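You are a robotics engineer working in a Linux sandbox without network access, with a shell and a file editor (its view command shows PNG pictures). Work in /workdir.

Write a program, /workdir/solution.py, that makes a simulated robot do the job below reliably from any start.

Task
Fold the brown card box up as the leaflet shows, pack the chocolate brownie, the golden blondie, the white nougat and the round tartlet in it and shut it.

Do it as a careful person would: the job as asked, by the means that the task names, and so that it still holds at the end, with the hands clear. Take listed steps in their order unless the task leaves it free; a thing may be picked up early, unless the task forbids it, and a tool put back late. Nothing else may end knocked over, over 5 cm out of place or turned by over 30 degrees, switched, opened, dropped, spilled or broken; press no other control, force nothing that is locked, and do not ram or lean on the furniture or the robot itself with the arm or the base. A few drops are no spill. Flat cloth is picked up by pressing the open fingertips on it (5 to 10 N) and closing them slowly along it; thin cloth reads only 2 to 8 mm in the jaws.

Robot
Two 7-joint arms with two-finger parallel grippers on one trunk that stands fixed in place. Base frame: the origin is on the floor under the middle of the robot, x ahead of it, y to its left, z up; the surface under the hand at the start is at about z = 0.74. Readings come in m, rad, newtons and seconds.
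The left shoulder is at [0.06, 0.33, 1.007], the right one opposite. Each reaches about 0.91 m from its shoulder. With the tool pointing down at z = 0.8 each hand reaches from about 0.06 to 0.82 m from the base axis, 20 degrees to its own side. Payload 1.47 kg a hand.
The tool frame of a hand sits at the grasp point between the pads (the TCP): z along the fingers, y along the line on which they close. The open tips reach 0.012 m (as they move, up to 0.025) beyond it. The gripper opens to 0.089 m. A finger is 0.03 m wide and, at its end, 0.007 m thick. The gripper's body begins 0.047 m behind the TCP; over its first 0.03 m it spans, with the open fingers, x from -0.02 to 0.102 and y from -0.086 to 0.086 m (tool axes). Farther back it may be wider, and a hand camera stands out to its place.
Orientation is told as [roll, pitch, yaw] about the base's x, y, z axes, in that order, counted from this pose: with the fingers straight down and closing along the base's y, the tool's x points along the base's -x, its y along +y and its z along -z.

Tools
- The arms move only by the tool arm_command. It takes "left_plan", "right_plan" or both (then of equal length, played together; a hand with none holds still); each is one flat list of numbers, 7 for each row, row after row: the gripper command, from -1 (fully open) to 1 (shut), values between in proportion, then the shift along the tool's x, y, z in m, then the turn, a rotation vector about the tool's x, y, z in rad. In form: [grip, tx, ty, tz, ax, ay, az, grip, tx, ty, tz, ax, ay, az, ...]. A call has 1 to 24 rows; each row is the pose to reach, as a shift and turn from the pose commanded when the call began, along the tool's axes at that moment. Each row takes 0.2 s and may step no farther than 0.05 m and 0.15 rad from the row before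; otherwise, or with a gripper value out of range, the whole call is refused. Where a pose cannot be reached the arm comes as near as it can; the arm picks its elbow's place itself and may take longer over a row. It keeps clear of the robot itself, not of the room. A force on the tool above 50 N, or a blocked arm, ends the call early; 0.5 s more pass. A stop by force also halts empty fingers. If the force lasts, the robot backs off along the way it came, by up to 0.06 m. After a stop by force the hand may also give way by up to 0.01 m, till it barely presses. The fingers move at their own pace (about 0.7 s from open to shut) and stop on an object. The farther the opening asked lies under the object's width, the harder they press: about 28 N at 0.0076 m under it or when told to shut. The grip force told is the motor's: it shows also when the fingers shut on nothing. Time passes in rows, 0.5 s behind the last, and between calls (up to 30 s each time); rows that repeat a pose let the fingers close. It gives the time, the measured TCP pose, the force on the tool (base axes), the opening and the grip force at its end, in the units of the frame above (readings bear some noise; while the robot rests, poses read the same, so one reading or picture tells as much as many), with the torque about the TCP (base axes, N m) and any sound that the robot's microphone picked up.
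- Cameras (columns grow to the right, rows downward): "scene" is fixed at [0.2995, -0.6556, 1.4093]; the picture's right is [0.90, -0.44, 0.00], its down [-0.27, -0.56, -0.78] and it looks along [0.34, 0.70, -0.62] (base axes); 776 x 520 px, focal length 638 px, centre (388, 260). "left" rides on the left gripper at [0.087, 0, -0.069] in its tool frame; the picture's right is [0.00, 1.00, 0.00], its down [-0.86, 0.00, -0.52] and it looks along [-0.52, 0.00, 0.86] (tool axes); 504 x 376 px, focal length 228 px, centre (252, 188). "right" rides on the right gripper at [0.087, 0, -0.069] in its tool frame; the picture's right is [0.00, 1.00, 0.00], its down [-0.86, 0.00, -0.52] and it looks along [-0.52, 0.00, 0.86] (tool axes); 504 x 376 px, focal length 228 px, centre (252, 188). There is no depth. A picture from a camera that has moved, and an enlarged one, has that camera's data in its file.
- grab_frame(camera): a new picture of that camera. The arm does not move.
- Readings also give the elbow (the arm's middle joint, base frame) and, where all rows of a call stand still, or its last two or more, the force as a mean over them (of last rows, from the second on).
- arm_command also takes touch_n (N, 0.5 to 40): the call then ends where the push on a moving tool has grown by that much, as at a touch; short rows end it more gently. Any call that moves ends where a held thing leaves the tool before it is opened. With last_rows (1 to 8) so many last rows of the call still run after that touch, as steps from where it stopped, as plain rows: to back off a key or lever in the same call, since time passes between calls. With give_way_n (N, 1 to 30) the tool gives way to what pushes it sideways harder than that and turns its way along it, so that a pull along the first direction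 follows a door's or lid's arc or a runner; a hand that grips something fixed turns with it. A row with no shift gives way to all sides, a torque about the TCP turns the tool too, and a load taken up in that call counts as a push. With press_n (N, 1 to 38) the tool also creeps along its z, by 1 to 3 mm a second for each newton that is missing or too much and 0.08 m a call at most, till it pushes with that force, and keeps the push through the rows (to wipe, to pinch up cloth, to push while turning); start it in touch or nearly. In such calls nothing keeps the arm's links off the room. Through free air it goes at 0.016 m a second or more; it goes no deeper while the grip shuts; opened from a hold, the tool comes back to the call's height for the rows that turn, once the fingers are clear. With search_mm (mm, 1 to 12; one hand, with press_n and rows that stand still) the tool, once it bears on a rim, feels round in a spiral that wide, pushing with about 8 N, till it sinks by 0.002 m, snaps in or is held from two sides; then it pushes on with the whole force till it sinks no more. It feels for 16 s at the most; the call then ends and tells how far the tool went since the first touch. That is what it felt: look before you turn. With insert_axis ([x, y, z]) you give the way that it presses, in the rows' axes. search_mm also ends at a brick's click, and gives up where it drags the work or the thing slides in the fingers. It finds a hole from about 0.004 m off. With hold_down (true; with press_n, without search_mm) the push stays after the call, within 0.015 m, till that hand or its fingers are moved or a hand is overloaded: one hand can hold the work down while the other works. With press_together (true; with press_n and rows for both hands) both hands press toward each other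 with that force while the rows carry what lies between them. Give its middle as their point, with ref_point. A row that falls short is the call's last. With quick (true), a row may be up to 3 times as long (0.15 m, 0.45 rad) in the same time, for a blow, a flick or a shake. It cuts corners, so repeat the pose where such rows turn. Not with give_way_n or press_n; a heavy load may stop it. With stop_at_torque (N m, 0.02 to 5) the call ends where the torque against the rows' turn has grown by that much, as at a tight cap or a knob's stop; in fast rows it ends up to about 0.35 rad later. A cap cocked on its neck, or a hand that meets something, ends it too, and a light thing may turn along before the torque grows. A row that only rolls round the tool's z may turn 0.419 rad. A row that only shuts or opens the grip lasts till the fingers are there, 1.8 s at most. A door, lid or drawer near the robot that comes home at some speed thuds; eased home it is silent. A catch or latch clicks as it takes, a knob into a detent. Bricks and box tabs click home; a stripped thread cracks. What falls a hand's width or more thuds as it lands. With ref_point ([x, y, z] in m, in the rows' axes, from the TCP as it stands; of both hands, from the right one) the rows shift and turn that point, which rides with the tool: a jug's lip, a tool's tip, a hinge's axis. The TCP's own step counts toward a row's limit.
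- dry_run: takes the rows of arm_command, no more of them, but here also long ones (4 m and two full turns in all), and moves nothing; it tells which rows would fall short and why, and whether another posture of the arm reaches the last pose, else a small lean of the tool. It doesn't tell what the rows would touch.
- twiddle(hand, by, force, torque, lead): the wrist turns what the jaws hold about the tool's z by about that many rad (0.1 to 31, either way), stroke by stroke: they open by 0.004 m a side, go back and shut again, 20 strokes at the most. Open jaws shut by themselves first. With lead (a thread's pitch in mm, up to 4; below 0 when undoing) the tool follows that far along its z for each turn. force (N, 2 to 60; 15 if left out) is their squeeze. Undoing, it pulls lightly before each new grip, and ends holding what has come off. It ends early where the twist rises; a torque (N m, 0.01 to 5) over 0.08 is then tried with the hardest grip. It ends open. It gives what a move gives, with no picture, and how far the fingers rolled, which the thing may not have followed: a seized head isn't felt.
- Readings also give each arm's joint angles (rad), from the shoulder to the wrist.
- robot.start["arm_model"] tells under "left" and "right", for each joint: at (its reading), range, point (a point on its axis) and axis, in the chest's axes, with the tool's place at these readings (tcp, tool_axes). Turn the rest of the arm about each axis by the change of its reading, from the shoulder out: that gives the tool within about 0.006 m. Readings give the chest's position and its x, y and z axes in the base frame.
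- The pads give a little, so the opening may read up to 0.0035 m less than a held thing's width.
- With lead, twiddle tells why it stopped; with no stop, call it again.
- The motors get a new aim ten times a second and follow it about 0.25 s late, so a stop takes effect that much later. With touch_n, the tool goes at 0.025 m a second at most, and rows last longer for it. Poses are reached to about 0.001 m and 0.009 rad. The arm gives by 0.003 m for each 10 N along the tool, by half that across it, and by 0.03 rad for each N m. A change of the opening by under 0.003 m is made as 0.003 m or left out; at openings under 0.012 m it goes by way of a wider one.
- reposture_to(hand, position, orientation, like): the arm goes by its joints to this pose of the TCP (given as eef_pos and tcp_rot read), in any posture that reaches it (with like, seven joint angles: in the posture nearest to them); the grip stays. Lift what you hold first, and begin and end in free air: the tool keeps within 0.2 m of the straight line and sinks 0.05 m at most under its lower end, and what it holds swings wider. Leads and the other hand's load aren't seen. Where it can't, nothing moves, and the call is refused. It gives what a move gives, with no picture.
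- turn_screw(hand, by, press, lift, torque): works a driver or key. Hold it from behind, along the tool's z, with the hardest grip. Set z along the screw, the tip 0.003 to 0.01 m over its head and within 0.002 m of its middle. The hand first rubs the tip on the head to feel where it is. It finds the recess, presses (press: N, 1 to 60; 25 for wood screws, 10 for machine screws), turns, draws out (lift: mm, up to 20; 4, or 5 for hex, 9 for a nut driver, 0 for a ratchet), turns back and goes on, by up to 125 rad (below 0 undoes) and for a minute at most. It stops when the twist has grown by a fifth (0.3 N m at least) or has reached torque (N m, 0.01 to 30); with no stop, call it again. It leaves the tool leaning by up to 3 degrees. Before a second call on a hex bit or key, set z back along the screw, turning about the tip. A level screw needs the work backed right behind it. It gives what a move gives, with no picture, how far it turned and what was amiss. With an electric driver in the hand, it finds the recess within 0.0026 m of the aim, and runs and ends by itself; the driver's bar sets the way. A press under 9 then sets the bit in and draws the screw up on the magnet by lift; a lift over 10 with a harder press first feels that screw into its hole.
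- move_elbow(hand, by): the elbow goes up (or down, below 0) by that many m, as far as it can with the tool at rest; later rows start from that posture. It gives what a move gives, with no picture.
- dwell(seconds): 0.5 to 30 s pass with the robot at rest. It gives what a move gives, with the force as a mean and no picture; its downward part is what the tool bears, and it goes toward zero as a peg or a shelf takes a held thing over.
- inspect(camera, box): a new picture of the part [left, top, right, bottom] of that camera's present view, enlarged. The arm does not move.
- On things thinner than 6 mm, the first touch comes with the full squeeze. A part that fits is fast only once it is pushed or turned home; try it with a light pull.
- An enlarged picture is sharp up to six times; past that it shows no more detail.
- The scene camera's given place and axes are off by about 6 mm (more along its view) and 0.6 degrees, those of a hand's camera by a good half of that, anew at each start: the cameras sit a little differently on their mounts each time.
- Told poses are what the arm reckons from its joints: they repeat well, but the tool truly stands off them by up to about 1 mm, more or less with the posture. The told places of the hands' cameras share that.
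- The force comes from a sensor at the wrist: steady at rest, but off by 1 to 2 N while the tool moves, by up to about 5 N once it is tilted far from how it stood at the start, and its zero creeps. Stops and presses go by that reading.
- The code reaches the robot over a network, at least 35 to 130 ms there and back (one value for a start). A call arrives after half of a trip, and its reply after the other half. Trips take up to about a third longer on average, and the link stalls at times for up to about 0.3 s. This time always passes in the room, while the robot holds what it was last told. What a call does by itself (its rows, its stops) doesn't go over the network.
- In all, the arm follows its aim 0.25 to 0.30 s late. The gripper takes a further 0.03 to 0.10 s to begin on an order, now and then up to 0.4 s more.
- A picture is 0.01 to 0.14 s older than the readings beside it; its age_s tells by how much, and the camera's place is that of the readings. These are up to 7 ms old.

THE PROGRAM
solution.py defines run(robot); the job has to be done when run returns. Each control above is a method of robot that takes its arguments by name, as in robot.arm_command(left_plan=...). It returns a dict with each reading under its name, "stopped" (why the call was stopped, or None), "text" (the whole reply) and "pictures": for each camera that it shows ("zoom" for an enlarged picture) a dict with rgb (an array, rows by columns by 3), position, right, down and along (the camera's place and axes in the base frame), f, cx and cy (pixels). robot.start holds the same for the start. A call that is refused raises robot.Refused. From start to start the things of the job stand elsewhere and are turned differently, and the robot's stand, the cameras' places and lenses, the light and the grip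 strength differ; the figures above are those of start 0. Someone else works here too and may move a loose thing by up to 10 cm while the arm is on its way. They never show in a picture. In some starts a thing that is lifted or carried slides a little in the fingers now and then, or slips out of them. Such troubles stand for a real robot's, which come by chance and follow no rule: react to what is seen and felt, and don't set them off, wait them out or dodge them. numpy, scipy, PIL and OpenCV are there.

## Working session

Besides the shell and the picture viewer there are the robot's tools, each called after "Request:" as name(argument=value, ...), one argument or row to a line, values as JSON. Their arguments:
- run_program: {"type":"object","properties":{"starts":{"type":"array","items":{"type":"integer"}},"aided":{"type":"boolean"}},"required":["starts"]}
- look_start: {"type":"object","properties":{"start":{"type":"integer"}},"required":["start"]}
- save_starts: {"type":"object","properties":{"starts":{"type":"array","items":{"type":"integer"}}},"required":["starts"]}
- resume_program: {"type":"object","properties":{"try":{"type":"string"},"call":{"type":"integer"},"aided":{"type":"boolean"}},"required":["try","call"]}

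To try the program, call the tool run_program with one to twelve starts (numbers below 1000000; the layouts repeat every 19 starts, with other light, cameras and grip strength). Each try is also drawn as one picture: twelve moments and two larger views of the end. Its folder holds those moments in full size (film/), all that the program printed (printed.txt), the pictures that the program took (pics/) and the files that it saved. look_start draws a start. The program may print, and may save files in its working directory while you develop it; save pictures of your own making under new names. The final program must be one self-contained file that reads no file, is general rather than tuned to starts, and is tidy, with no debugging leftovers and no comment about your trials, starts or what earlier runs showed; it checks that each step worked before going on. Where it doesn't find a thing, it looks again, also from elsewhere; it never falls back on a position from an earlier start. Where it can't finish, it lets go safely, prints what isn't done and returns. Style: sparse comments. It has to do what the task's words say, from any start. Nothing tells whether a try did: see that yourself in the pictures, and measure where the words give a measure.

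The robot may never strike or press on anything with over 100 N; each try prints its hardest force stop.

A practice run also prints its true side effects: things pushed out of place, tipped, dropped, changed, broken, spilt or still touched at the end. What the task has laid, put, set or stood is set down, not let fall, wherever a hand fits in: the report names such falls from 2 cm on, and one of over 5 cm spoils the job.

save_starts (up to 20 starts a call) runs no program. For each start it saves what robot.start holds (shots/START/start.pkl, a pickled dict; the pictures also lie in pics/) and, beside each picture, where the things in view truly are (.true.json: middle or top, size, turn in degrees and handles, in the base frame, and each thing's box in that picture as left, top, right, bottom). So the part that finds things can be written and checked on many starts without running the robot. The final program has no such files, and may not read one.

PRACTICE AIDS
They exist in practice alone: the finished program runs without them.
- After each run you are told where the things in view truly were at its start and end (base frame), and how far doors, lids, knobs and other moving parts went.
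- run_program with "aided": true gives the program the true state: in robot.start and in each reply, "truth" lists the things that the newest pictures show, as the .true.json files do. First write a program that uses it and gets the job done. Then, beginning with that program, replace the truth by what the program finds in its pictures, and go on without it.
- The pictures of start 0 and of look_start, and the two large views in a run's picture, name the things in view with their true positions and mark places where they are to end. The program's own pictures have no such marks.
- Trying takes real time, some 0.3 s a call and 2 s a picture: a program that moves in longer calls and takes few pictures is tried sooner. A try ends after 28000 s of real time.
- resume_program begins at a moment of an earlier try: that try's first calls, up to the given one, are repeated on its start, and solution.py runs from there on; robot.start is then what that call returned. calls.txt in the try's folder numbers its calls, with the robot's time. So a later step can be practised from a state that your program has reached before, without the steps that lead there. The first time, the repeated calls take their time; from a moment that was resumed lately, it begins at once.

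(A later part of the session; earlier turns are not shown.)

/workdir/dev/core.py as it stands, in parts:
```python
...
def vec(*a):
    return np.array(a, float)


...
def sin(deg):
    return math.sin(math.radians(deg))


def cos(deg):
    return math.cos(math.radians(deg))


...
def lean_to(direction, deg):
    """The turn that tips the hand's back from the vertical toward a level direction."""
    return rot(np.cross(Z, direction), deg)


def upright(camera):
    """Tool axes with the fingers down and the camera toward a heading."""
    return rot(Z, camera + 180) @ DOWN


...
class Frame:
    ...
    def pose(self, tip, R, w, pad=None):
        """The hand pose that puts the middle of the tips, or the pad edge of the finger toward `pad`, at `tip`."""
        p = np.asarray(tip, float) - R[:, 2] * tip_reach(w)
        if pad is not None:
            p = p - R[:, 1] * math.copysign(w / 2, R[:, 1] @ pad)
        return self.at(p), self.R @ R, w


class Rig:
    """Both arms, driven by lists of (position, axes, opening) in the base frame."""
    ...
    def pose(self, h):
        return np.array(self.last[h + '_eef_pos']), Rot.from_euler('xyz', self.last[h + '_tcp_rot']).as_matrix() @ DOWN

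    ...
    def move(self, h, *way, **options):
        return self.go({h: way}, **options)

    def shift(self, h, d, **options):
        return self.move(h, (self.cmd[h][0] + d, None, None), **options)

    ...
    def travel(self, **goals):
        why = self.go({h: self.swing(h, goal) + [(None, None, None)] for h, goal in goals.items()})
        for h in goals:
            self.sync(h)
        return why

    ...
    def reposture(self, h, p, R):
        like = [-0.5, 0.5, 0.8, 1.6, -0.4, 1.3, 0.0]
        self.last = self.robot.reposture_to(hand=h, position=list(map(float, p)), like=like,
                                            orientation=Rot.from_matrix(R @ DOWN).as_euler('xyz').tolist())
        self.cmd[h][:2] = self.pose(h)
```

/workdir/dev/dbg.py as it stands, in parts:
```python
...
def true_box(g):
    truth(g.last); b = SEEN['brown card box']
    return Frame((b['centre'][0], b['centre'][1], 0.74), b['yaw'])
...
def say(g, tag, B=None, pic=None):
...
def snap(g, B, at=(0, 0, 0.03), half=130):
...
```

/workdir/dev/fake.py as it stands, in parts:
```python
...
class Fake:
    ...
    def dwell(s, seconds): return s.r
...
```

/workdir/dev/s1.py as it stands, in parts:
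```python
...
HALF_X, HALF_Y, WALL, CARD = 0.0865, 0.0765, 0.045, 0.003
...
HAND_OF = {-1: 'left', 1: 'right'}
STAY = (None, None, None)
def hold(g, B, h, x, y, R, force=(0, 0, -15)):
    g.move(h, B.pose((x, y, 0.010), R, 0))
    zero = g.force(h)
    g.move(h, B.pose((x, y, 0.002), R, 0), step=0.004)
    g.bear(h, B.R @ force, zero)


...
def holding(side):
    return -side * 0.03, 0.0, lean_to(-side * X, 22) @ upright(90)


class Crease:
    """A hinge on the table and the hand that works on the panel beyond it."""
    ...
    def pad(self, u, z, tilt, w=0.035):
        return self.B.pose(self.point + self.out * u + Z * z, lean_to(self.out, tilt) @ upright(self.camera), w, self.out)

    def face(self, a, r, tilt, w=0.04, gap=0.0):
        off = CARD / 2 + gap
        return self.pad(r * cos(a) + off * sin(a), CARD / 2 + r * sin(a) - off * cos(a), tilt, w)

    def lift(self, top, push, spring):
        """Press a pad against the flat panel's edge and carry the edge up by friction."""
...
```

```bash
cd /workdir && cat dev/core.py && cat dev/dbg.py
```

```text
import math

import cv2
import numpy as np
from scipy.spatial.transform import Rotation as Rot

DOWN = np.diag([-1.0, 1.0, -1.0])
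OPEN = 0.0888
SHOULDER = {'left': (0.06, 0.33), 'right': (0.06, -0.33)}
HANDS = ('left', 'right')
X, Y, Z = np.eye(3)


def vec(*a):
    return np.array(a, float)


def unit(a):
    return a / np.linalg.norm(a)


def sin(deg):
    return math.sin(math.radians(deg))


def cos(deg):
    return math.cos(math.radians(deg))


def rot(axis, deg):
    return Rot.from_rotvec(unit(np.asarray(axis, float)) * math.radians(deg)).as_matrix()


def wrap(deg, about=0.0):
    return (deg - about + 180) % 360 - 180 + about


def heading(v):
    return math.degrees(math.atan2(v[1], v[0]))


def tip_reach(w):
    return float(np.interp(w, [0, 0.02, 0.04, 0.05, 0.06, 0.075, OPEN],
                           [0.0245, 0.0252, 0.0245, 0.0232, 0.0215, 0.0178, 0.0130]))


def lean_to(direction, deg):
    """The turn that tips the hand's back from the vertical toward a level direction."""
    return rot(np.cross(Z, direction), deg)


def upright(camera):
    """Tool axes with the fingers down and the camera toward a heading."""
    return rot(Z, camera + 180) @ DOWN


def split(R):
    """A tool orientation as (lean as a rotation vector, heading of the camera)."""
    axis = np.cross(Z, -R[:, 2])
    n = np.linalg.norm(axis)
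    lean = axis / n * math.atan2(n, -R[2, 2]) if n > 1e-9 else np.zeros(3)
    return lean, heading(Rot.from_rotvec(-lean).apply(R[:, 0]))


class Frame:
    def __init__(self, origin, yaw):
        self.o, self.yaw, self.R = np.array(origin, float), yaw, rot(Z, yaw)

    def at(self, *p):
        return self.o + self.R @ np.ravel(p)

    def local(self, p):
        return (np.asarray(p) - self.o) @ self.R

    def pose(self, tip, R, w, pad=None):
        """The hand pose that puts the middle of the tips, or the pad edge of the finger toward `pad`, at `tip`."""
        p = np.asarray(tip, float) - R[:, 2] * tip_reach(w)
        if pad is not None:
            p = p - R[:, 1] * math.copysign(w / 2, R[:, 1] @ pad)
        return self.at(p), self.R @ R, w


class Rig:
    """Both arms, driven by lists of (position, axes, opening) in the base frame."""

    def __init__(self, robot):
        self.robot, self.last = robot, robot.start
        self.cmd = {h: [*self.pose(h), self.width(h) if self.width(h) > 0.004 else 0.0] for h in HANDS}

    def pose(self, h):
        return np.array(self.last[h + '_eef_pos']), Rot.from_euler('xyz', self.last[h + '_tcp_rot']).as_matrix() @ DOWN

    def force(self, h):
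        return np.array(self.last[h + '_ft_force'])

    def width(self, h):
        return self.last[h + '_grip_width']

    def rows(self, h, way, step, turn):
        p, R, w = self.cmd[h]
        out = []
        for q, S, v in way:
            q, S, v = p if q is None else q, R if S is None else S, w if v is None else v
            rv = Rot.from_matrix(R.T @ S).as_rotvec()
            n = max(1, math.ceil(np.linalg.norm(q - p) / step - 1e-6), math.ceil(np.linalg.norm(rv) / turn - 1e-6))
            for t in np.arange(1, n + 1) / n:
                out.append((p + (q - p) * t, R @ Rot.from_rotvec(rv * t).as_matrix(), w + (v - w) * t))
            p, R, w = q, S, v
        return out

    def plan(self, h, rows):
        p, R, _ = self.cmd[h]
        return [float(x) for q, S, w in rows
                for x in (np.clip(1 - 2 * w / OPEN, -1, 1), *(R.T @ (q - p)), *Rot.from_matrix(R.T @ S).as_rotvec())]

    def nearest(self, h, rows):
        p, R = self.pose(h)
        best = None
        for a, b in zip(rows, rows[1:]):
            rv = Rot.from_matrix(a[1].T @ b[1]).as_rotvec()
            d = np.r_[b[0] - a[0], 0.05 * rv]
            e = np.r_[p - a[0], 0.05 * Rot.from_matrix(a[1].T @ R).as_rotvec()]
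            t = float(np.clip(e @ d / max(d @ d, 1e-12), 0, 1))
            miss = np.linalg.norm(e - t * d)
            if best is None or miss < best[0]:
                best = miss, [a[0] + t * d[:3], a[1] @ Rot.from_rotvec(t * rv).as_matrix(), a[2] + t * (b[2] - a[2])]
        return best[1]

    def go(self, ways, step=0.04, turn=0.14, **options):
        """Play the ways of one or both hands; gives the reason of an early stop, or None."""
        plans = {h: self.rows(h, way, step, turn) for h, way in ways.items()}
        n = max(map(len, plans.values()))
        for rows in plans.values():
            rows += [rows[-1]] * (n - len(rows))
        size = 24 if all(np.trace(self.cmd[h][1].T @ r[1]) > -0.7 for h in plans for r in plans[h]) else 18
        for i in range(0, n, size):
            part = {h: rows[i:i + size] for h, rows in plans.items()}
            self.last = self.robot.arm_command(**{h + '_plan': self.plan(h, r) for h, r in part.items()}, **options)
            why = self.last['stopped']
            for h, rows in part.items():
                was = self.cmd[h]
                self.cmd[h] = self.nearest(h, [was] + rows) if why else list(rows[-1])
                p, R = self.pose(h)
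                if 'press_n' in options:
                    axis = was[1] @ options['insert_axis']
                    self.cmd[h][0] = self.cmd[h][0] + axis * ((p - self.cmd[h][0]) @ axis + 0.0003 * options['press_n'])
                elif (why and 'measured one' in why) or h + ' hand out of reach' in self.last['text']:
                    self.cmd[h][:2] = p, R
            if why:
                return why
        return None

    def move(self, h, *way, **options):
        return self.go({h: way}, **options)

    def shift(self, h, d, **options):
        return self.move(h, (self.cmd[h][0] + d, None, None), **options)

    def swing(self, h, goal):
        """A straight way to a pose, rolling the way round that the wrist has room for."""
        p, R, w = self.cmd[h]
        q, S, v = goal
        (lean0, turn0), (lean1, turn1) = split(R), split(S)
        roll = math.degrees(self.last[h + '_joint angles'][6]) * (1 if h == 'left' else -1)
        turn0 = wrap(turn0, heading(p[:2] - SHOULDER[h]) + roll)
        turn1 = wrap(turn1, heading(q[:2] - SHOULDER[h]))
        n = max(1, math.ceil(abs(turn1 - turn0) / 40))
        return [(p + (q - p) * t, Rot.from_rotvec(lean0 + (lean1 - lean0) * t).as_matrix() @ upright(turn0 + (turn1 - turn0) * t),
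                 w + (v - w) * t) for t in np.arange(1, n + 1) / n]

    def travel(self, **goals):
        why = self.go({h: self.swing(h, goal) + [(None, None, None)] for h, goal in goals.items()})
        for h in goals:
            self.sync(h)
        return why

    def sync(self, h):
        self.cmd[h][:2] = self.pose(h)

    def give(self, h, force):
        """How far the command has to lead the hand for it to push with `force`."""
        r = self.cmd[h][0] - (*SHOULDER[h], 1.007)
        along = r * (r @ force) / (r @ r)
        return 0.00035 * along + 0.0021 * (r @ r) * (force - along)

    def bear(self, h, force, zero, within=2.0):
        """With the hand in touch, bring its push to `force`; gives the push reached."""
        for _ in range(6):
            missing = force - (zero - self.force(h))
            if np.linalg.norm(missing) < within:
                break
            self.shift(h, 0.9 * self.give(h, missing), step=0.006)
        return zero - self.force(h)

    def axis(self, h, d):
        return (self.cmd[h][1].T @ unit(d)).tolist()

    def reposture(self, h, p, R):
        like = [-0.5, 0.5, 0.8, 1.6, -0.4, 1.3, 0.0]
        self.last = self.robot.reposture_to(hand=h, position=list(map(float, p)), like=like,
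                                            orientation=Rot.from_matrix(R @ DOWN).as_euler('xyz').tolist())
        self.cmd[h][:2] = self.pose(h)

np.set_printoptions(precision=4, suppress=True, linewidth=200)
SEEN = {}
def truth(r):
    T = {t['name'].replace('brown card box ', ''): t for t in r.get('truth', [])}
    SEEN.update(T)
    return T
def true_box(g):
    truth(g.last); b = SEEN['brown card box']
    return Frame((b['centre'][0], b['centre'][1], 0.74), b['yaw'])
def moved(b):
    k = (tuple(b.get('centre', ())), b.get('yaw'), b.get('tilt'))
    if not b or SEEN.get('was') == k: return ''
    SEEN['was'] = k
    return f" box{list(k[0])} {k[1]} {k[2]}"
def state(g):
    T = truth(g.last); b = T.get('brown card box', {})
    return ' '.join(f"{''.join(w[0] for w in k.split())}={v['now']:.0f}" for k, v in sorted(T.items()) if abs(v.get('now', 0)) > 1.5) + moved(b)
def say(g, tag, B=None, pic=None):
    if pic: 
        r = g.robot.grab_frame(camera=pic); g.last = {**g.last, 'truth': r.get('truth', [])}
    R = B.R if B else np.eye(3)
    s = f"{tag}: {state(g)}"
    for h in HANDS:
        F = g.force(h) @ R; e = (g.pose(h)[0] - g.cmd[h][0]) @ R * 1000
        if (np.abs(F).max() > 1.5 or np.abs(e).max() > 1.5) and (F[2] < 20 or tag == 'held'): s += f" |{h[0]} F{np.round(F).astype(int)} e{np.round(e).astype(int)} w{g.width(h)*1000:.0f}"
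    for h in HANDS:
        q = np.array(g.last[h + '_joint angles']); lo = np.array([-3.05, -2.02, -3.05, -0.05, -3.05, -1.66, -3.05]); hi = np.array([3.05, 2.06, 3.05, 3.16, 3.05, 3.1, 3.05])
        if min((q - lo).min(), (hi - q).min()) < 0.15: s += f" LIM{h[0]}{np.round(q, 1)}"
    print(s, (g.last['stopped'] or '')[:50])
def snap(g, B, at=(0, 0, 0.03), half=130):
    c = g.robot.start['pictures']['scene'] if 'scene' in g.robot.start.get('pictures', {}) else None
    if c is None:
        c = SEEN.get('cam') or g.robot.grab_frame(camera='scene')['pictures']['scene']; SEEN['cam'] = c
    d = B.at(*at) - c['position']; z = d @ c['along']
    u, v = c['cx'] + c['f'] * (d @ c['right']) / z, c['cy'] + c['f'] * (d @ c['down']) / z
    H, W = c['rgb'].shape[:2]; hw, hh = half, half * 2 // 3
    u, v = min(max(u, hw), W - hw), min(max(v, hh), H - hh)
    g.robot.inspect(camera='scene', box=[int(u - hw), int(v - hh), int(u + hw), int(v + hh)])

_go = Rig.go
def go_checked(self, ways, **k):
    why = _go(self, ways, **k)
    t = self.last.get('text', '')
    SEEN['n'] = SEEN.get('n', 0) + 1
    b = truth(self.last).get('brown card box')
    if b:
        now = np.r_[b['centre'][:2], b['yaw'] * 0.0015]
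        if np.linalg.norm(now - SEEN.get('pos', now)) > 0.003: print('   MOVED in go', SEEN['n'], list(ways), b['centre'], b['yaw'])
        SEEN['pos'] = now
    if 'short' in t or 'reach' in t: print('   SHORT:', [l for l in t.split(chr(10)) if 'short' in l or 'reach' in l][0][:200])
    if why and 'touch_n' not in k: print('   STOP:', why[:100])
    for l in t.split(chr(10)):
        if 'click' in l or 'thud' in l or 'crack' in l: print('   SOUND:', l[:100])
    return why
Rig.go = go_checked
```

```bash
cd /workdir && cat dev/s1.py && cat dev/s2.py && cat dev/r1.py && cat dev/mk.sh dev/last.sh dev/p.sh dev/mont.py
```

```text
# The blank, in the frame of its base: x to the right, y toward the lid.
HALF_X, HALF_Y, WALL, CARD = 0.0865, 0.0765, 0.045, 0.003
EAR_Y = {-1: -0.0745, 1: 0.076}
HAND_OF = {-1: 'left', 1: 'right'}
STAY = (None, None, None)


def hold(g, B, h, x, y, R, force=(0, 0, -15)):
    g.move(h, B.pose((x, y, 0.010), R, 0))
    zero = g.force(h)
    g.move(h, B.pose((x, y, 0.002), R, 0), step=0.004)
    g.bear(h, B.R @ force, zero)


def let_go(g, h, rise=0.09):
    p = g.pose(h)[0]
    g.move(h, (p + Z * 0.002, None, None), (vec(p[0], p[1], 0.74 + rise), None, None), step=0.015)


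def holding(side):
    return -side * 0.03, 0.0, lean_to(-side * X, 22) @ upright(90)


class Crease:
    """A hinge on the table and the hand that works on the panel beyond it."""

    def __init__(self, g, B, h, point, out, length, camera):
        self.g, self.B, self.h, self.point, self.out, self.length, self.camera = g, B, h, point, out, length, camera

    def pad(self, u, z, tilt, w=0.035):
        return self.B.pose(self.point + self.out * u + Z * z, lean_to(self.out, tilt) @ upright(self.camera), w, self.out)

    def face(self, a, r, tilt, w=0.04, gap=0.0):
        off = CARD / 2 + gap
        return self.pad(r * cos(a) + off * sin(a), CARD / 2 + r * sin(a) - off * cos(a), tilt, w)

    def lift(self, top, push, spring):
        """Press a pad against the flat panel's edge and carry the edge up by friction."""
        g, h, L, out = self.g, self.h, self.length, self.B.R @ self.out
        g.move(h, self.pad(L + 0.008, 0.007, 10))
        zero = g.force(h)
        g.move(h, self.pad(L + 0.008, -0.001, 10), step=0.004)
        g.bear(h, -3 * Z, zero, 1.5)
        g.shift(h, -0.012 * out, step=0.004)
        first = -push * out - 2.5 * Z
        g.bear(h, first, zero)
        p, R, w = g.cmd[h]
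        way = []
        for a in np.arange(4, top + 1, 4):
            force = -push * (cos(a) * out + sin(a) * Z) + spring * min(1, a / 12) * (cos(a) * Z - sin(a) * out)
            way.append((p + L * ((cos(a) - 1) * out + sin(a) * Z) + g.give(h, force - first), R, w))
        g.move(h, *way, step=0.02); say(g, 'lift', self.B)
        g.move(h, self.pad(L + 0.012, L * sin(top), 10), step=0.01)


def raise_side(g, B, side):
    h, other = HAND_OF[side], HAND_OF[-side]
    x, y, R = holding(side)
    c = Crease(g, B, h, vec(side * HALF_X, 0, 0), side * X, WALL, 90)
    g.travel(**{other: B.pose((x, y, 0.09), R, 0), h: c.pad(WALL + 0.008, 0.08, 10)})
    hold(g, B, other, x, y, R, (side * 6, 0, -34))
    c.lift(44, 18, 4.4)
    g.move(h, c.pad(WALL + 0.012, 0.005, 25, 0.04))
    g.move(h, c.pad(0.03, 0.010, 25, 0.04), c.face(60, 0.028, 25), step=0.006)
    g.move(h, *[c.face(a, 0.03, 20) for a in np.linspace(70, 138, 7)], step=0.008); say(g, 'end', B)
    g.move(h, *[c.face(a, 0.03, 20) for a in (110, 90, 70, 50)], c.pad(0.035, 0.075, 20, 0.05))


def fold_ear(g, B, side, end, tight):
    h, s = HAND_OF[side], 80
    up, inward = vec(side * cos(s), 0, sin(s)), vec(-side * sin(s), 0, cos(s))
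    R = lean_to(side * X, 90 - s) @ upright(90)
    def finger(n, t, w, height=0.026):
        return B.pose(vec(side * HALF_X, EAR_Y[end] + end * t, CARD / 2) + up * height + inward * n, R, w, inward)
    g.move(h, finger(-0.045, 0.036, 0.04, 0.085), finger(-0.045, 0.036, 0.04))
    g.move(h, finger(0.005, 0.034, 0.04), finger(0.018, 0.022, 0.045), finger(0.026, 0.005, 0.05), finger(0.026, -0.032, 0.04),
           finger(tight - CARD / 2, -0.032, tight), STAY, step=0.008); say(g, 'ear d', B)
    g.move(h, finger(0.026, -0.03, 0.05), finger(0.022, 0.036, 0.05), finger(0.015, 0.04, 0.05, 0.085), step=0.015)


def tray(g, B):
    raise_side(g, B, 1)
    let_go(g, 'left')
    raise_side(g, B, -1)
    g.shift('right', g.give('right', Z * 18 + B.R @ X * 6), step=0.01)
    fold_ear(g, B, -1, -1, 0.03)
    fold_ear(g, B, -1, 1, 0.019)
    let_go(g, 'right')
    x, y, R = holding(1)
    g.travel(left=B.pose((x, y, 0.09), R, 0), right=B.pose((0.14, 0, 0.09), upright(90), 0.04))
    hold(g, B, 'left', x, y, R)
    fold_ear(g, B, 1, 1, 0.019)
    fold_ear(g, B, 1, -1, 0.03)
    let_go(g, 'left')


FLAP = 0.0965


def raise_front(g, B):
    h = 'right'
    c = Crease(g, B, h, vec(0, -HALF_Y, 0), -Y, FLAP, 0)
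    R = lean_to(-X, 25) @ upright(90)
    g.travel(left=B.pose((-0.015, 0.03, 0.09), R, 0), right=c.pad(FLAP + 0.008, 0.08, 10))
    hold(g, B, 'left', -0.015, 0.03, R, (0, -3, -30))
    c.lift(40, 8, 2.4)
    g.move(h, c.pad(FLAP + 0.012, 0.005, 25)); say(g, 'under', B)
    g.move(h, *[c.pad((FLAP - 0.006) * cos(a) - 0.004, FLAP * sin(a) - 0.012, 25) for a in range(15, 70, 5)], step=0.01); say(g, 'mid', B)
    g.move(h, c.face(72, 0.07, 25), c.face(75, 0.04, 20), c.face(92, 0.04, 12), step=0.008); say(g, 'up', B)
    return c


def run(robot):
    g = Rig(robot)
    B = true_box(g)
    for h, y in (('left', 0.25), ('right', -0.3)):
        g.reposture(h, (0.45, y, 0.98), upright(0))
    tray(g, B)
    say(g, 'tray', B)
    B = true_box(g)
    c = raise_front(g, B)
    snap(g, B, (0, -0.06, 0.04), 100)
    for a in (98, 104, 110, 116):
        g.move('right', c.face(a, 0.04, 12), step=0.004); say(g, a, B)
    snap(g, B, (0, -0.06, 0.04), 100)
#!/bin/bash
cd /workdir; cat "$@" > solution.py; python3 -m py_compile solution.py
#!/bin/bash
ls -d /workdir/runs/* | sort -V | tail -${1:-1} | head -1
#!/bin/bash
# print head of the last run's printed.txt (the part that the tool reply cuts)
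f=$(/workdir/dev/last.sh)/printed.txt; n=$(wc -c < $f); head -c $((n>1800 ? n-1800 : 0)) $f | cut -c1-${1:-200}
import sys,glob,cv2,numpy as np
fs=sys.argv[3:]; n=int(sys.argv[1]); W=int(sys.argv[2])
ims=[]
for f in fs:
    im=cv2.imread(f); im=cv2.resize(im,(W,W*2//3),interpolation=cv2.INTER_AREA)
    cv2.putText(im,f.split('/')[-1][:-4],(4,14),0,0.5,(0,0,255),1); ims.append(im)
while len(ims)%n: ims.append(np.zeros_like(ims[0]))
cv2.imwrite('/workdir/view/o.png',np.vstack([np.hstack(ims[i:i+n]) for i in range(0,len(ims),n)]))
```

View /workdir/start0/pics/000_scene.png

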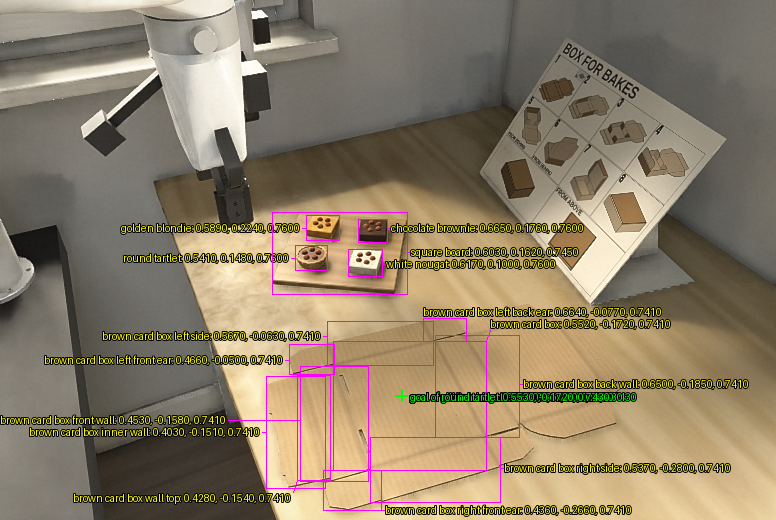

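```bash
cd /workdir && ls runs | tail -8; cut -c1-150 runs/023_start0/calls.txt | sed -n 38,60p; echo; cut -c1-120 runs/022_start0/calls.txt | tail -12; cat runs/022_start0/printed.txt | cut -c1-200 | tail -20
```

```text
016_start0
017_start0
018_start0
019_start0
020_start0
021_start0
022_start0
023_start0
38 60.2 s arm_command
39 62.8 s arm_command
40 63.8 s arm_command
41 66.4 s arm_command
42 70.8 s arm_command
43 73.5 s arm_command
44 76.2 s arm_command
45 80.6 s arm_command
46 82.4 s arm_command
47 84.4 s arm_command
48 86.3 s arm_command
49 87.5 s arm_command
50 88.5 s arm_command
51 89.5 s arm_command
52 90.4 s arm_command
53 92.1 s arm_command
54 96.5 s arm_command
55 99.9 s arm_command
56 102.4 s arm_command
57 106.8 s arm_command
58 109.5 s arm_command
59 111.5 s arm_command
60 114.8 s arm_command

63 99.0 s arm_command
64 100.9 s arm_command
65 103.4 s arm_command
66 104.4 s arm_command
67 106.3 s arm_command
68 108.8 s arm_command
69 111.0 s arm_command
70 112.9 s arm_command
71 115.5 s arm_command
72 117.0 s arm_command
73 118.8 s arm_command
74 118.9 s grab_frame
end: rs=129 |r F[ 4 -1  3] e[2 0 3] w41 
free: rs=64 
held: rs=64 |r F[ 7  0 35] e[ 4 11 21] w0 
down: rs=64 box[0.552, -0.171, 0.741] -98.0 0 |l F[-1 -1  3] e[ 1 -1  2] w35 
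pre: rs=64 box[0.552, -0.172, 0.741] -98.0 0 |l F[-18  -1   4] e[-15   4  -2] w38 
lift: ls=41 rs=64 |l F[-17  -1  10] e[-13   5   4] w38 
under: ls=16 rs=64 
end: ls=130 rs=64 |l F[-3 -1  4] e[-2  1  2] w40 
free: ls=65 rs=64 box[0.552, -0.171, 0.741] -98.0 0 
ear d: lfe=149 ls=80 rs=64 |l F[-2 -1 -1] e[-1 -1 -1] w29 
   STOP: stopped in row 4 (right hand): the force on the tool passed its limit at 50 N (the readings are from
ear e: lfe=118 ls=69 rs=64 box[0.551, -0.168, 0.741] -98.0 0 |l F[2 1 4] e[0 0 0] w51 |r F[ 0 -2  3] e[ 3 12 22] w0 stopped in row 4 (right hand): the force on the to
ear d: lbe=161 lfe=78 ls=77 rs=64 box[0.552, -0.171, 0.741] -99.0 0 |l F[-1  0  1] e[-2 -2 -5] w20 |r F[1 0 4] e[ 4 12 23] w0 
ear e: lbe=83 lfe=78 ls=58 rs=64 |l F[0 0 0] e[-1 -3 -5] w50 |r F[1 0 4] e[ 4 13 23] w0 
held: lbe=83 lfe=78 ls=58 rs=64 |l F[ 1  1 15] e[ 2  5 13] w0 
ear d: lbe=83 lfe=78 ls=58 rfe=149 rs=80 |l F[-1  1 15] e[ 2  5 13] w0 |r F[ 2 -1  0] e[ 0 -1  0] w30 
ear e: lbe=83 lfe=78 ls=58 rfe=79 rs=59 |l F[-1  1 15] e[ 2  5 13] w0 
ear d: lbe=83 lfe=78 ls=58 rbe=158 rfe=79 rs=80 |l F[-1  0 15] e[ 2  5 13] w0 |r F[3 1 0] e[ 0  0 -1] w21 
ear e: lbe=83 lfe=78 ls=58 rbe=84 rfe=79 rs=60 |l F[-1  0 15] e[ 2  5 13] w0 
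done: lbe=83 lfe=78 ls=58 rbe=84 rfe=79 rs=60 |l F[-1  0 15] e[ 2  5 13] w0 
```

```bash
cd /workdir && grep -H -E "(rs|ls)=(13[3-9]|1[4-7][0-9])|e=-|ear[^ ]*=-" runs/*/printed.txt | cut -c1-220 | head -30; ls runs/022_start0 runs/022_start0/film; ls /workdir
```

```text
runs/007_start2/printed.txt:ls=1 rs=10 lfe=0 lbe=0 rbe=-0 rfe=-0 fw=0 bw=0 wt=-0 iw=-0 box [0.541, -0.056, 0.741] -87.0 0
runs/022_start0:
calls.txt
film
film.png
pics
printed.txt
solution.py

runs/022_start0/film:
00_0s.png
01_13s.png
02_25s.png
03_38s.png
04_49s.png
05_61s.png
06_68s.png
07_79s.png
08_92s.png
09_103s.png
10_117s.png
11_119s.png
__pycache__
dev
pics
runs
shots
solution.py
start0
view
```

```bash
cd /workdir && for r in 013 014 015 016 017; do echo == $r; cut -c1-110 runs/${r}_*/printed.txt | grep -E "[rl]s=" | tail -14; done | head -70; ls pics | head
```

```text
== 013
== 014
== 015
== 016
ear c: ls=2 box[0.557, -0.172, 0.741] -98.0 0 |r F[ 3 -7 28] e[1 4 8] w0 LIMl[ 3.1 -1.5 -1.5  1.1 -1.4  1.5  0
ear d: ls=2 box[0.557, -0.172, 0.741] -98.0 0 |r F[ 3 -6 28] e[1 4 8] w0 LIMl[ 3.1 -1.5 -1.5  1.1 -1.4  1.5  0
ear e: ls=2 box[0.557, -0.172, 0.741] -98.0 0 |r F[ 3 -6 28] e[1 4 8] w0 LIMl[ 3.1 -1.5 -1.5  1.1 -1.4  1.5  0
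ear a: ls=2 box[0.556, -0.174, 0.741] -98.0 0 |l F[-4 -5 27] e[2 2 8] w0 |r F[1 0 0] e[ 1  0 -8] w40 LIMl[ 3. 
ear b: ls=2 box[0.556, -0.174, 0.741] -98.0 0 |l F[-4 -5 26] e[2 2 8] w0 |r F[1 0 0] e[ 1  0 -8] w50 LIMl[ 3. 
ear c: ls=2 box[0.557, -0.174, 0.741] -98.0 0 |l F[-4 -5 27] e[2 2 8] w0 |r F[1 0 0] e[ 1  1 -7] w40 LIMl[ 3. 
ear d: ls=2 box[0.557, -0.174, 0.741] -98.0 0 |l F[-5 -6 27] e[2 2 8] w0 |r F[1 0 0] e[ 1  0 -7] w30 LIMl[ 3. 
ear e: ls=2 box[0.557, -0.174, 0.741] -98.0 0 |l F[-5 -6 27] e[2 2 8] w0 |r F[1 0 0] e[ 1  0 -7] w50 LIMl[ 3. 
ear a: ls=2 box[0.557, -0.174, 0.741] -98.0 0 |l F[-4 -5 26] e[2 2 8] w0 |r F[1 0 0] e[ 1  0 -7] w40 LIMl[ 3. 
ear b: ls=2 box[0.557, -0.174, 0.741] -98.0 0 |l F[-4 -5 27] e[2 2 8] w0 |r F[1 0 0] e[ 0  0 -7] w48 LIMl[ 3. 
ear c: ls=2 box[0.557, -0.175, 0.741] -98.0 0 |l F[-5 -6 28] e[2 2 8] w0 |r F[1 0 0] e[ 1  0 -7] w40 LIMl[ 3. 
ear d: ls=2 box[0.557, -0.175, 0.741] -98.0 0 |l F[-5 -6 28] e[2 2 8] w0 |r F[1 0 0] e[ 1  0 -8] w22 LIMl[ 3. 
ear e: ls=2 box[0.557, -0.175, 0.741] -98.0 0 |l F[-5 -5 28] e[2 2 8] w0 |r F[1 0 0] e[ 1  0 -7] w50 LIMl[ 3. 
done: ls=2 box[0.557, -0.175, 0.741] -98.0 0 |l F[-5 -5 28] e[2 2 8] w0 |r F[1 0 0] e[ 1  0 -7] w50 LIMl[ 3.  
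== 017
 lift: rs=10 box[0.553, -0.173, 0.741] -98.0 0 |l F[ -8 -10  35] e[ 3  5 10] w0 |r F[ 9  2 -2] e[ 6  0 -1] w32
 lift: rs=10 box[0.553, -0.173, 0.741] -98.0 0 |l F[ -7 -10  35] e[ 3  5 11] w0 |r F[14  2 -2] e[ 9  0 -2] w33
 lift: rs=10 box[0.554, -0.174, 0.741] -98.0 0 |l F[-5 -7 34] e[ 4  6 10] w0 |r F[10  1 -2] e[ 6  1 -2] w32 
 lift: ls=8 box[0.552, -0.171, 0.741] -98.0 0 |l F[-8  0 -1] e[-6  0 -3] w32 |r F[  2 -10  35] e[-2  4 10] w0 
 lift: ls=9 box[0.553, -0.171, 0.741] -98.0 0 |l F[-12  -1  -1] e[-10   1  -3] w32 |r F[ 3 -9 34] e[-2  4 10] 
 lift: ls=8 box[0.554, -0.171, 0.741] -98.0 0 |l F[-7  0 -1] e[-7  1 -3] w31 |r F[ 2 -7 33] e[-2  5 10] w0 
```

```bash
cd /workdir && for r in 018 019 020 021; do echo == $r; cut -c1-130 runs/${r}_*/printed.txt | head -14; done; python3 dev/mont.py 2 700 runs/022_start0/film/10_117s.png runs/022_start0/film/11_119s.png; ls runs/022_start0/pics
```

```text
== 018
held:  box[0.552, -0.172, 0.741] -98.0 0 |l F[ 1  0 26] e[1 3 9] w0 
pre:  |r F[12 -1  3] e[8 0 1] w36 
lift: rs=45 box[0.552, -0.171, 0.741] -98.0 0 |r F[10 -1  3] e[7 0 1] w35 
mid: rs=18 
end: rs=18 
free: rs=18 
held: rs=18 box[0.546, -0.157, 0.741] -98.0 0 |r F[-1 -2 32] e[-1  3  9] w0 
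pre: rs=18 |l F[-11  -3   4] e[-8  1  1] w36 
lift: ls=15 rs=18 
mid: ls=15 rs=18 
end: ls=15 rs=18 
free: ls=15 rs=18 |l F[ 0 -1  0] e[ 0 -2  0] w50 
ear a: ls=15 rs=18 
ear b: ls=15 rs=18 
== 019
held:  box[0.552, -0.172, 0.741] -98.0 0 |l F[ 0 -1 28] e[1 3 9] w0 
pre:  |r F[12 -1  3] e[8 0 1] w37 
lift: rs=36 box[0.552, -0.171, 0.741] -98.0 0 |r F[12  0  3] e[9 0 0] w37 
under: rs=13 
mid: rs=54 box[0.553, -0.17, 0.741] -98.0 0 |r F[6 0 0] e[4 0 0] w40 
end: rs=118 |r F[4 0 4] e[2 1 3] w40 
free: rs=58 
held: rs=58 |r F[-1 -5 36] e[-2  3  9] w0 
pre: rs=58 |l F[-11  -4   5] e[-8  1  1] w37 
lift: rs=58 
under: rs=58 
mid: rs=58 
end: rs=58 
free: rs=58 
== 020
held:  box[0.552, -0.172, 0.741] -98.0 0 |l F[ 1  1 27] e[1 3 9] w0 
pre:  |r F[10 -2  4] e[6 1 1] w36 
lift: rs=14 |r F[10  2 -2] e[ 6  0 -2] w36 
lift:  
lift:  
under:  
end:  
free:  
held:  |r F[-1 -5 36] e[-1  4  9] w0 
pre:  |l F[-12   0   4] e[-9  3  1] w37 
lift: ls=14 |l F[-11   3  -1] e[-10   3  -3] w37 
lift:  
lift:  
under:  
== 021
held:  box[0.552, -0.172, 0.741] -98.0 0 |l F[-6  0 35] e[2 4 1] w0 
pre:  box[0.556, -0.143, 0.742] -99.0 0 |l F[-2  0  5] e[0 6 2] w0 |r F[6 0 3] e[3 1 1] w36 
lift:  box[0.556, -0.142, 0.741] -99.0 0 |l F[-1  0  4] e[1 5 2] w0 
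under:  box[0.556, -0.143, 0.741] -99.0 0 |l F[-1  0  4] e[1 5 2] w0 
end:  |l F[-1  0  4] e[1 5 2] w0 
free:  |l F[-1  1  4] e[1 5 2] w0 
held:  box[0.557, -0.144, 0.741] -99.0 0 |r F[ 6  0 34] e[ 2 11 21] w0 
pre:  box[0.549, -0.185, 0.741] -95.0 0 |l F[-5  1  1] e[-3  1 -1] w36 |r F[ 3 -1  6] e[ 3 11 22] w0 
lift:  |r F[2 0 4] e[ 3 11 22] w0 
under:  |r F[2 0 4] e[ 2 11 22] w0 
end:  box[0.549, -0.184, 0.741] -95.0 0 |r F[2 0 4] e[ 2 11 22] w0 
free:  |r F[2 0 4] e[ 2 11 22] w0 
ear d:  |r F[2 0 4] e[ 2 11 22] w0 
ear e:  |r F[2 0 4] e[ 2 11 22] w0 
000_left.json
000_left.png
000_right.json
000_right.png
000_scene.json
000_scene.png
093_scene.json
093_scene.png
```

View /workdir/view/o.png

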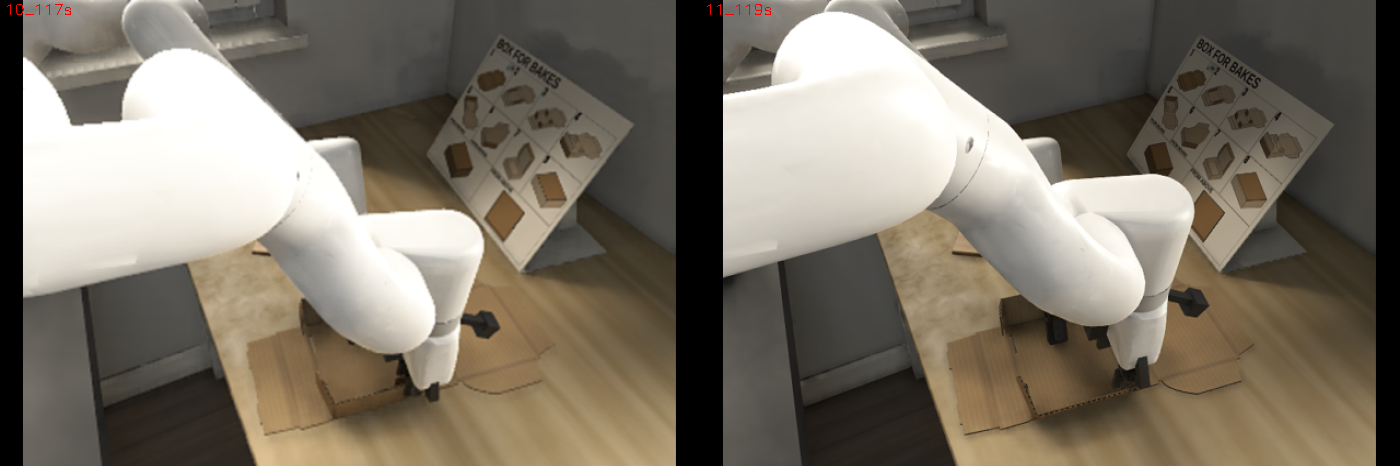

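```bash
cd /workdir && cat > dev/r2.py <<'EOF'


def run(robot):
    g = Rig(robot)
    B = true_box(g)
    for h, y in (('left', 0.25), ('right', -0.3)):
        g.reposture(h, (0.45, y, 0.98), upright(0))
    side = 1
    h, other = HAND_OF[side], HAND_OF[-side]
    x, y, R = holding(side)
    x = -0.045
    c = Crease(g, B, h, vec(side * HALF_X, 0, 0), side * X, WALL, 90)
    g.travel(**{other: B.pose((x, y, 0.09), R, 0), h: c.pad(WALL + 0.008, 0.08, 10)})
    hold(g, B, other, x, y, R, (side * 6, 0, -34))
    c.lift(44, 18, 4.4)
    g.move(h, c.pad(WALL + 0.012, 0.005, 25, 0.04))
    g.move(h, c.pad(0.03, 0.010, 25, 0.04), c.face(60, 0.028, 25), step=0.006)
    g.move(h, *[c.face(a, 0.03, 20) for a in np.linspace(70, 110, 4)], step=0.008); say(g, 110, B)
    # swap to the shut tips
    R = lean_to(X, 20) @ upright(90)
    def tip(a, r=0.034, off=0.006):
        return B.pose(vec(HALF_X + r * cos(a) + off * sin(a), 0, CARD / 2 + r * sin(a) - off * cos(a)), R, 0)
    g.move(h, *[c.face(a, 0.03, 20) for a in (90, 70, 50)], c.pad(0.035, 0.075, 20, 0.04))
    g.move(h, B.pose((HALF_X + 0.05, 0, 0.07), R, 0), STAY, STAY, tip(55, 0.03, 0.012)); say(g, 'free', B)
    g.move(h, *[tip(a, 0.03) for a in (70, 90, 110, 120)], step=0.008); say(g, 120, B)
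    for a in (130, 140, 150, 160, 170, 178):
        g.move(h, tip(a, 0.034, 0.004), STAY, step=0.004); say(g, a, B)
        if a in (150, 178): snap(g, B, (0.05, 0, 0.02), 100)
    g.move(h, *[tip(a, 0.03) for a in (150, 120, 90, 70, 50)], step=0.01); say(g, 'free', B)
    g.shift(h, Z * 0.1 + B.R @ X * 0.05)
    snap(g, B, (0.05, 0, 0.02), 100)
    for i in range(3):
        g.last = robot.dwell(seconds=10); say(g, 'dwell', B)
EOF
dev/mk.sh dev/core.py dev/dbg.py dev/s1.py dev/r2.py
```

```text
(no output)
```

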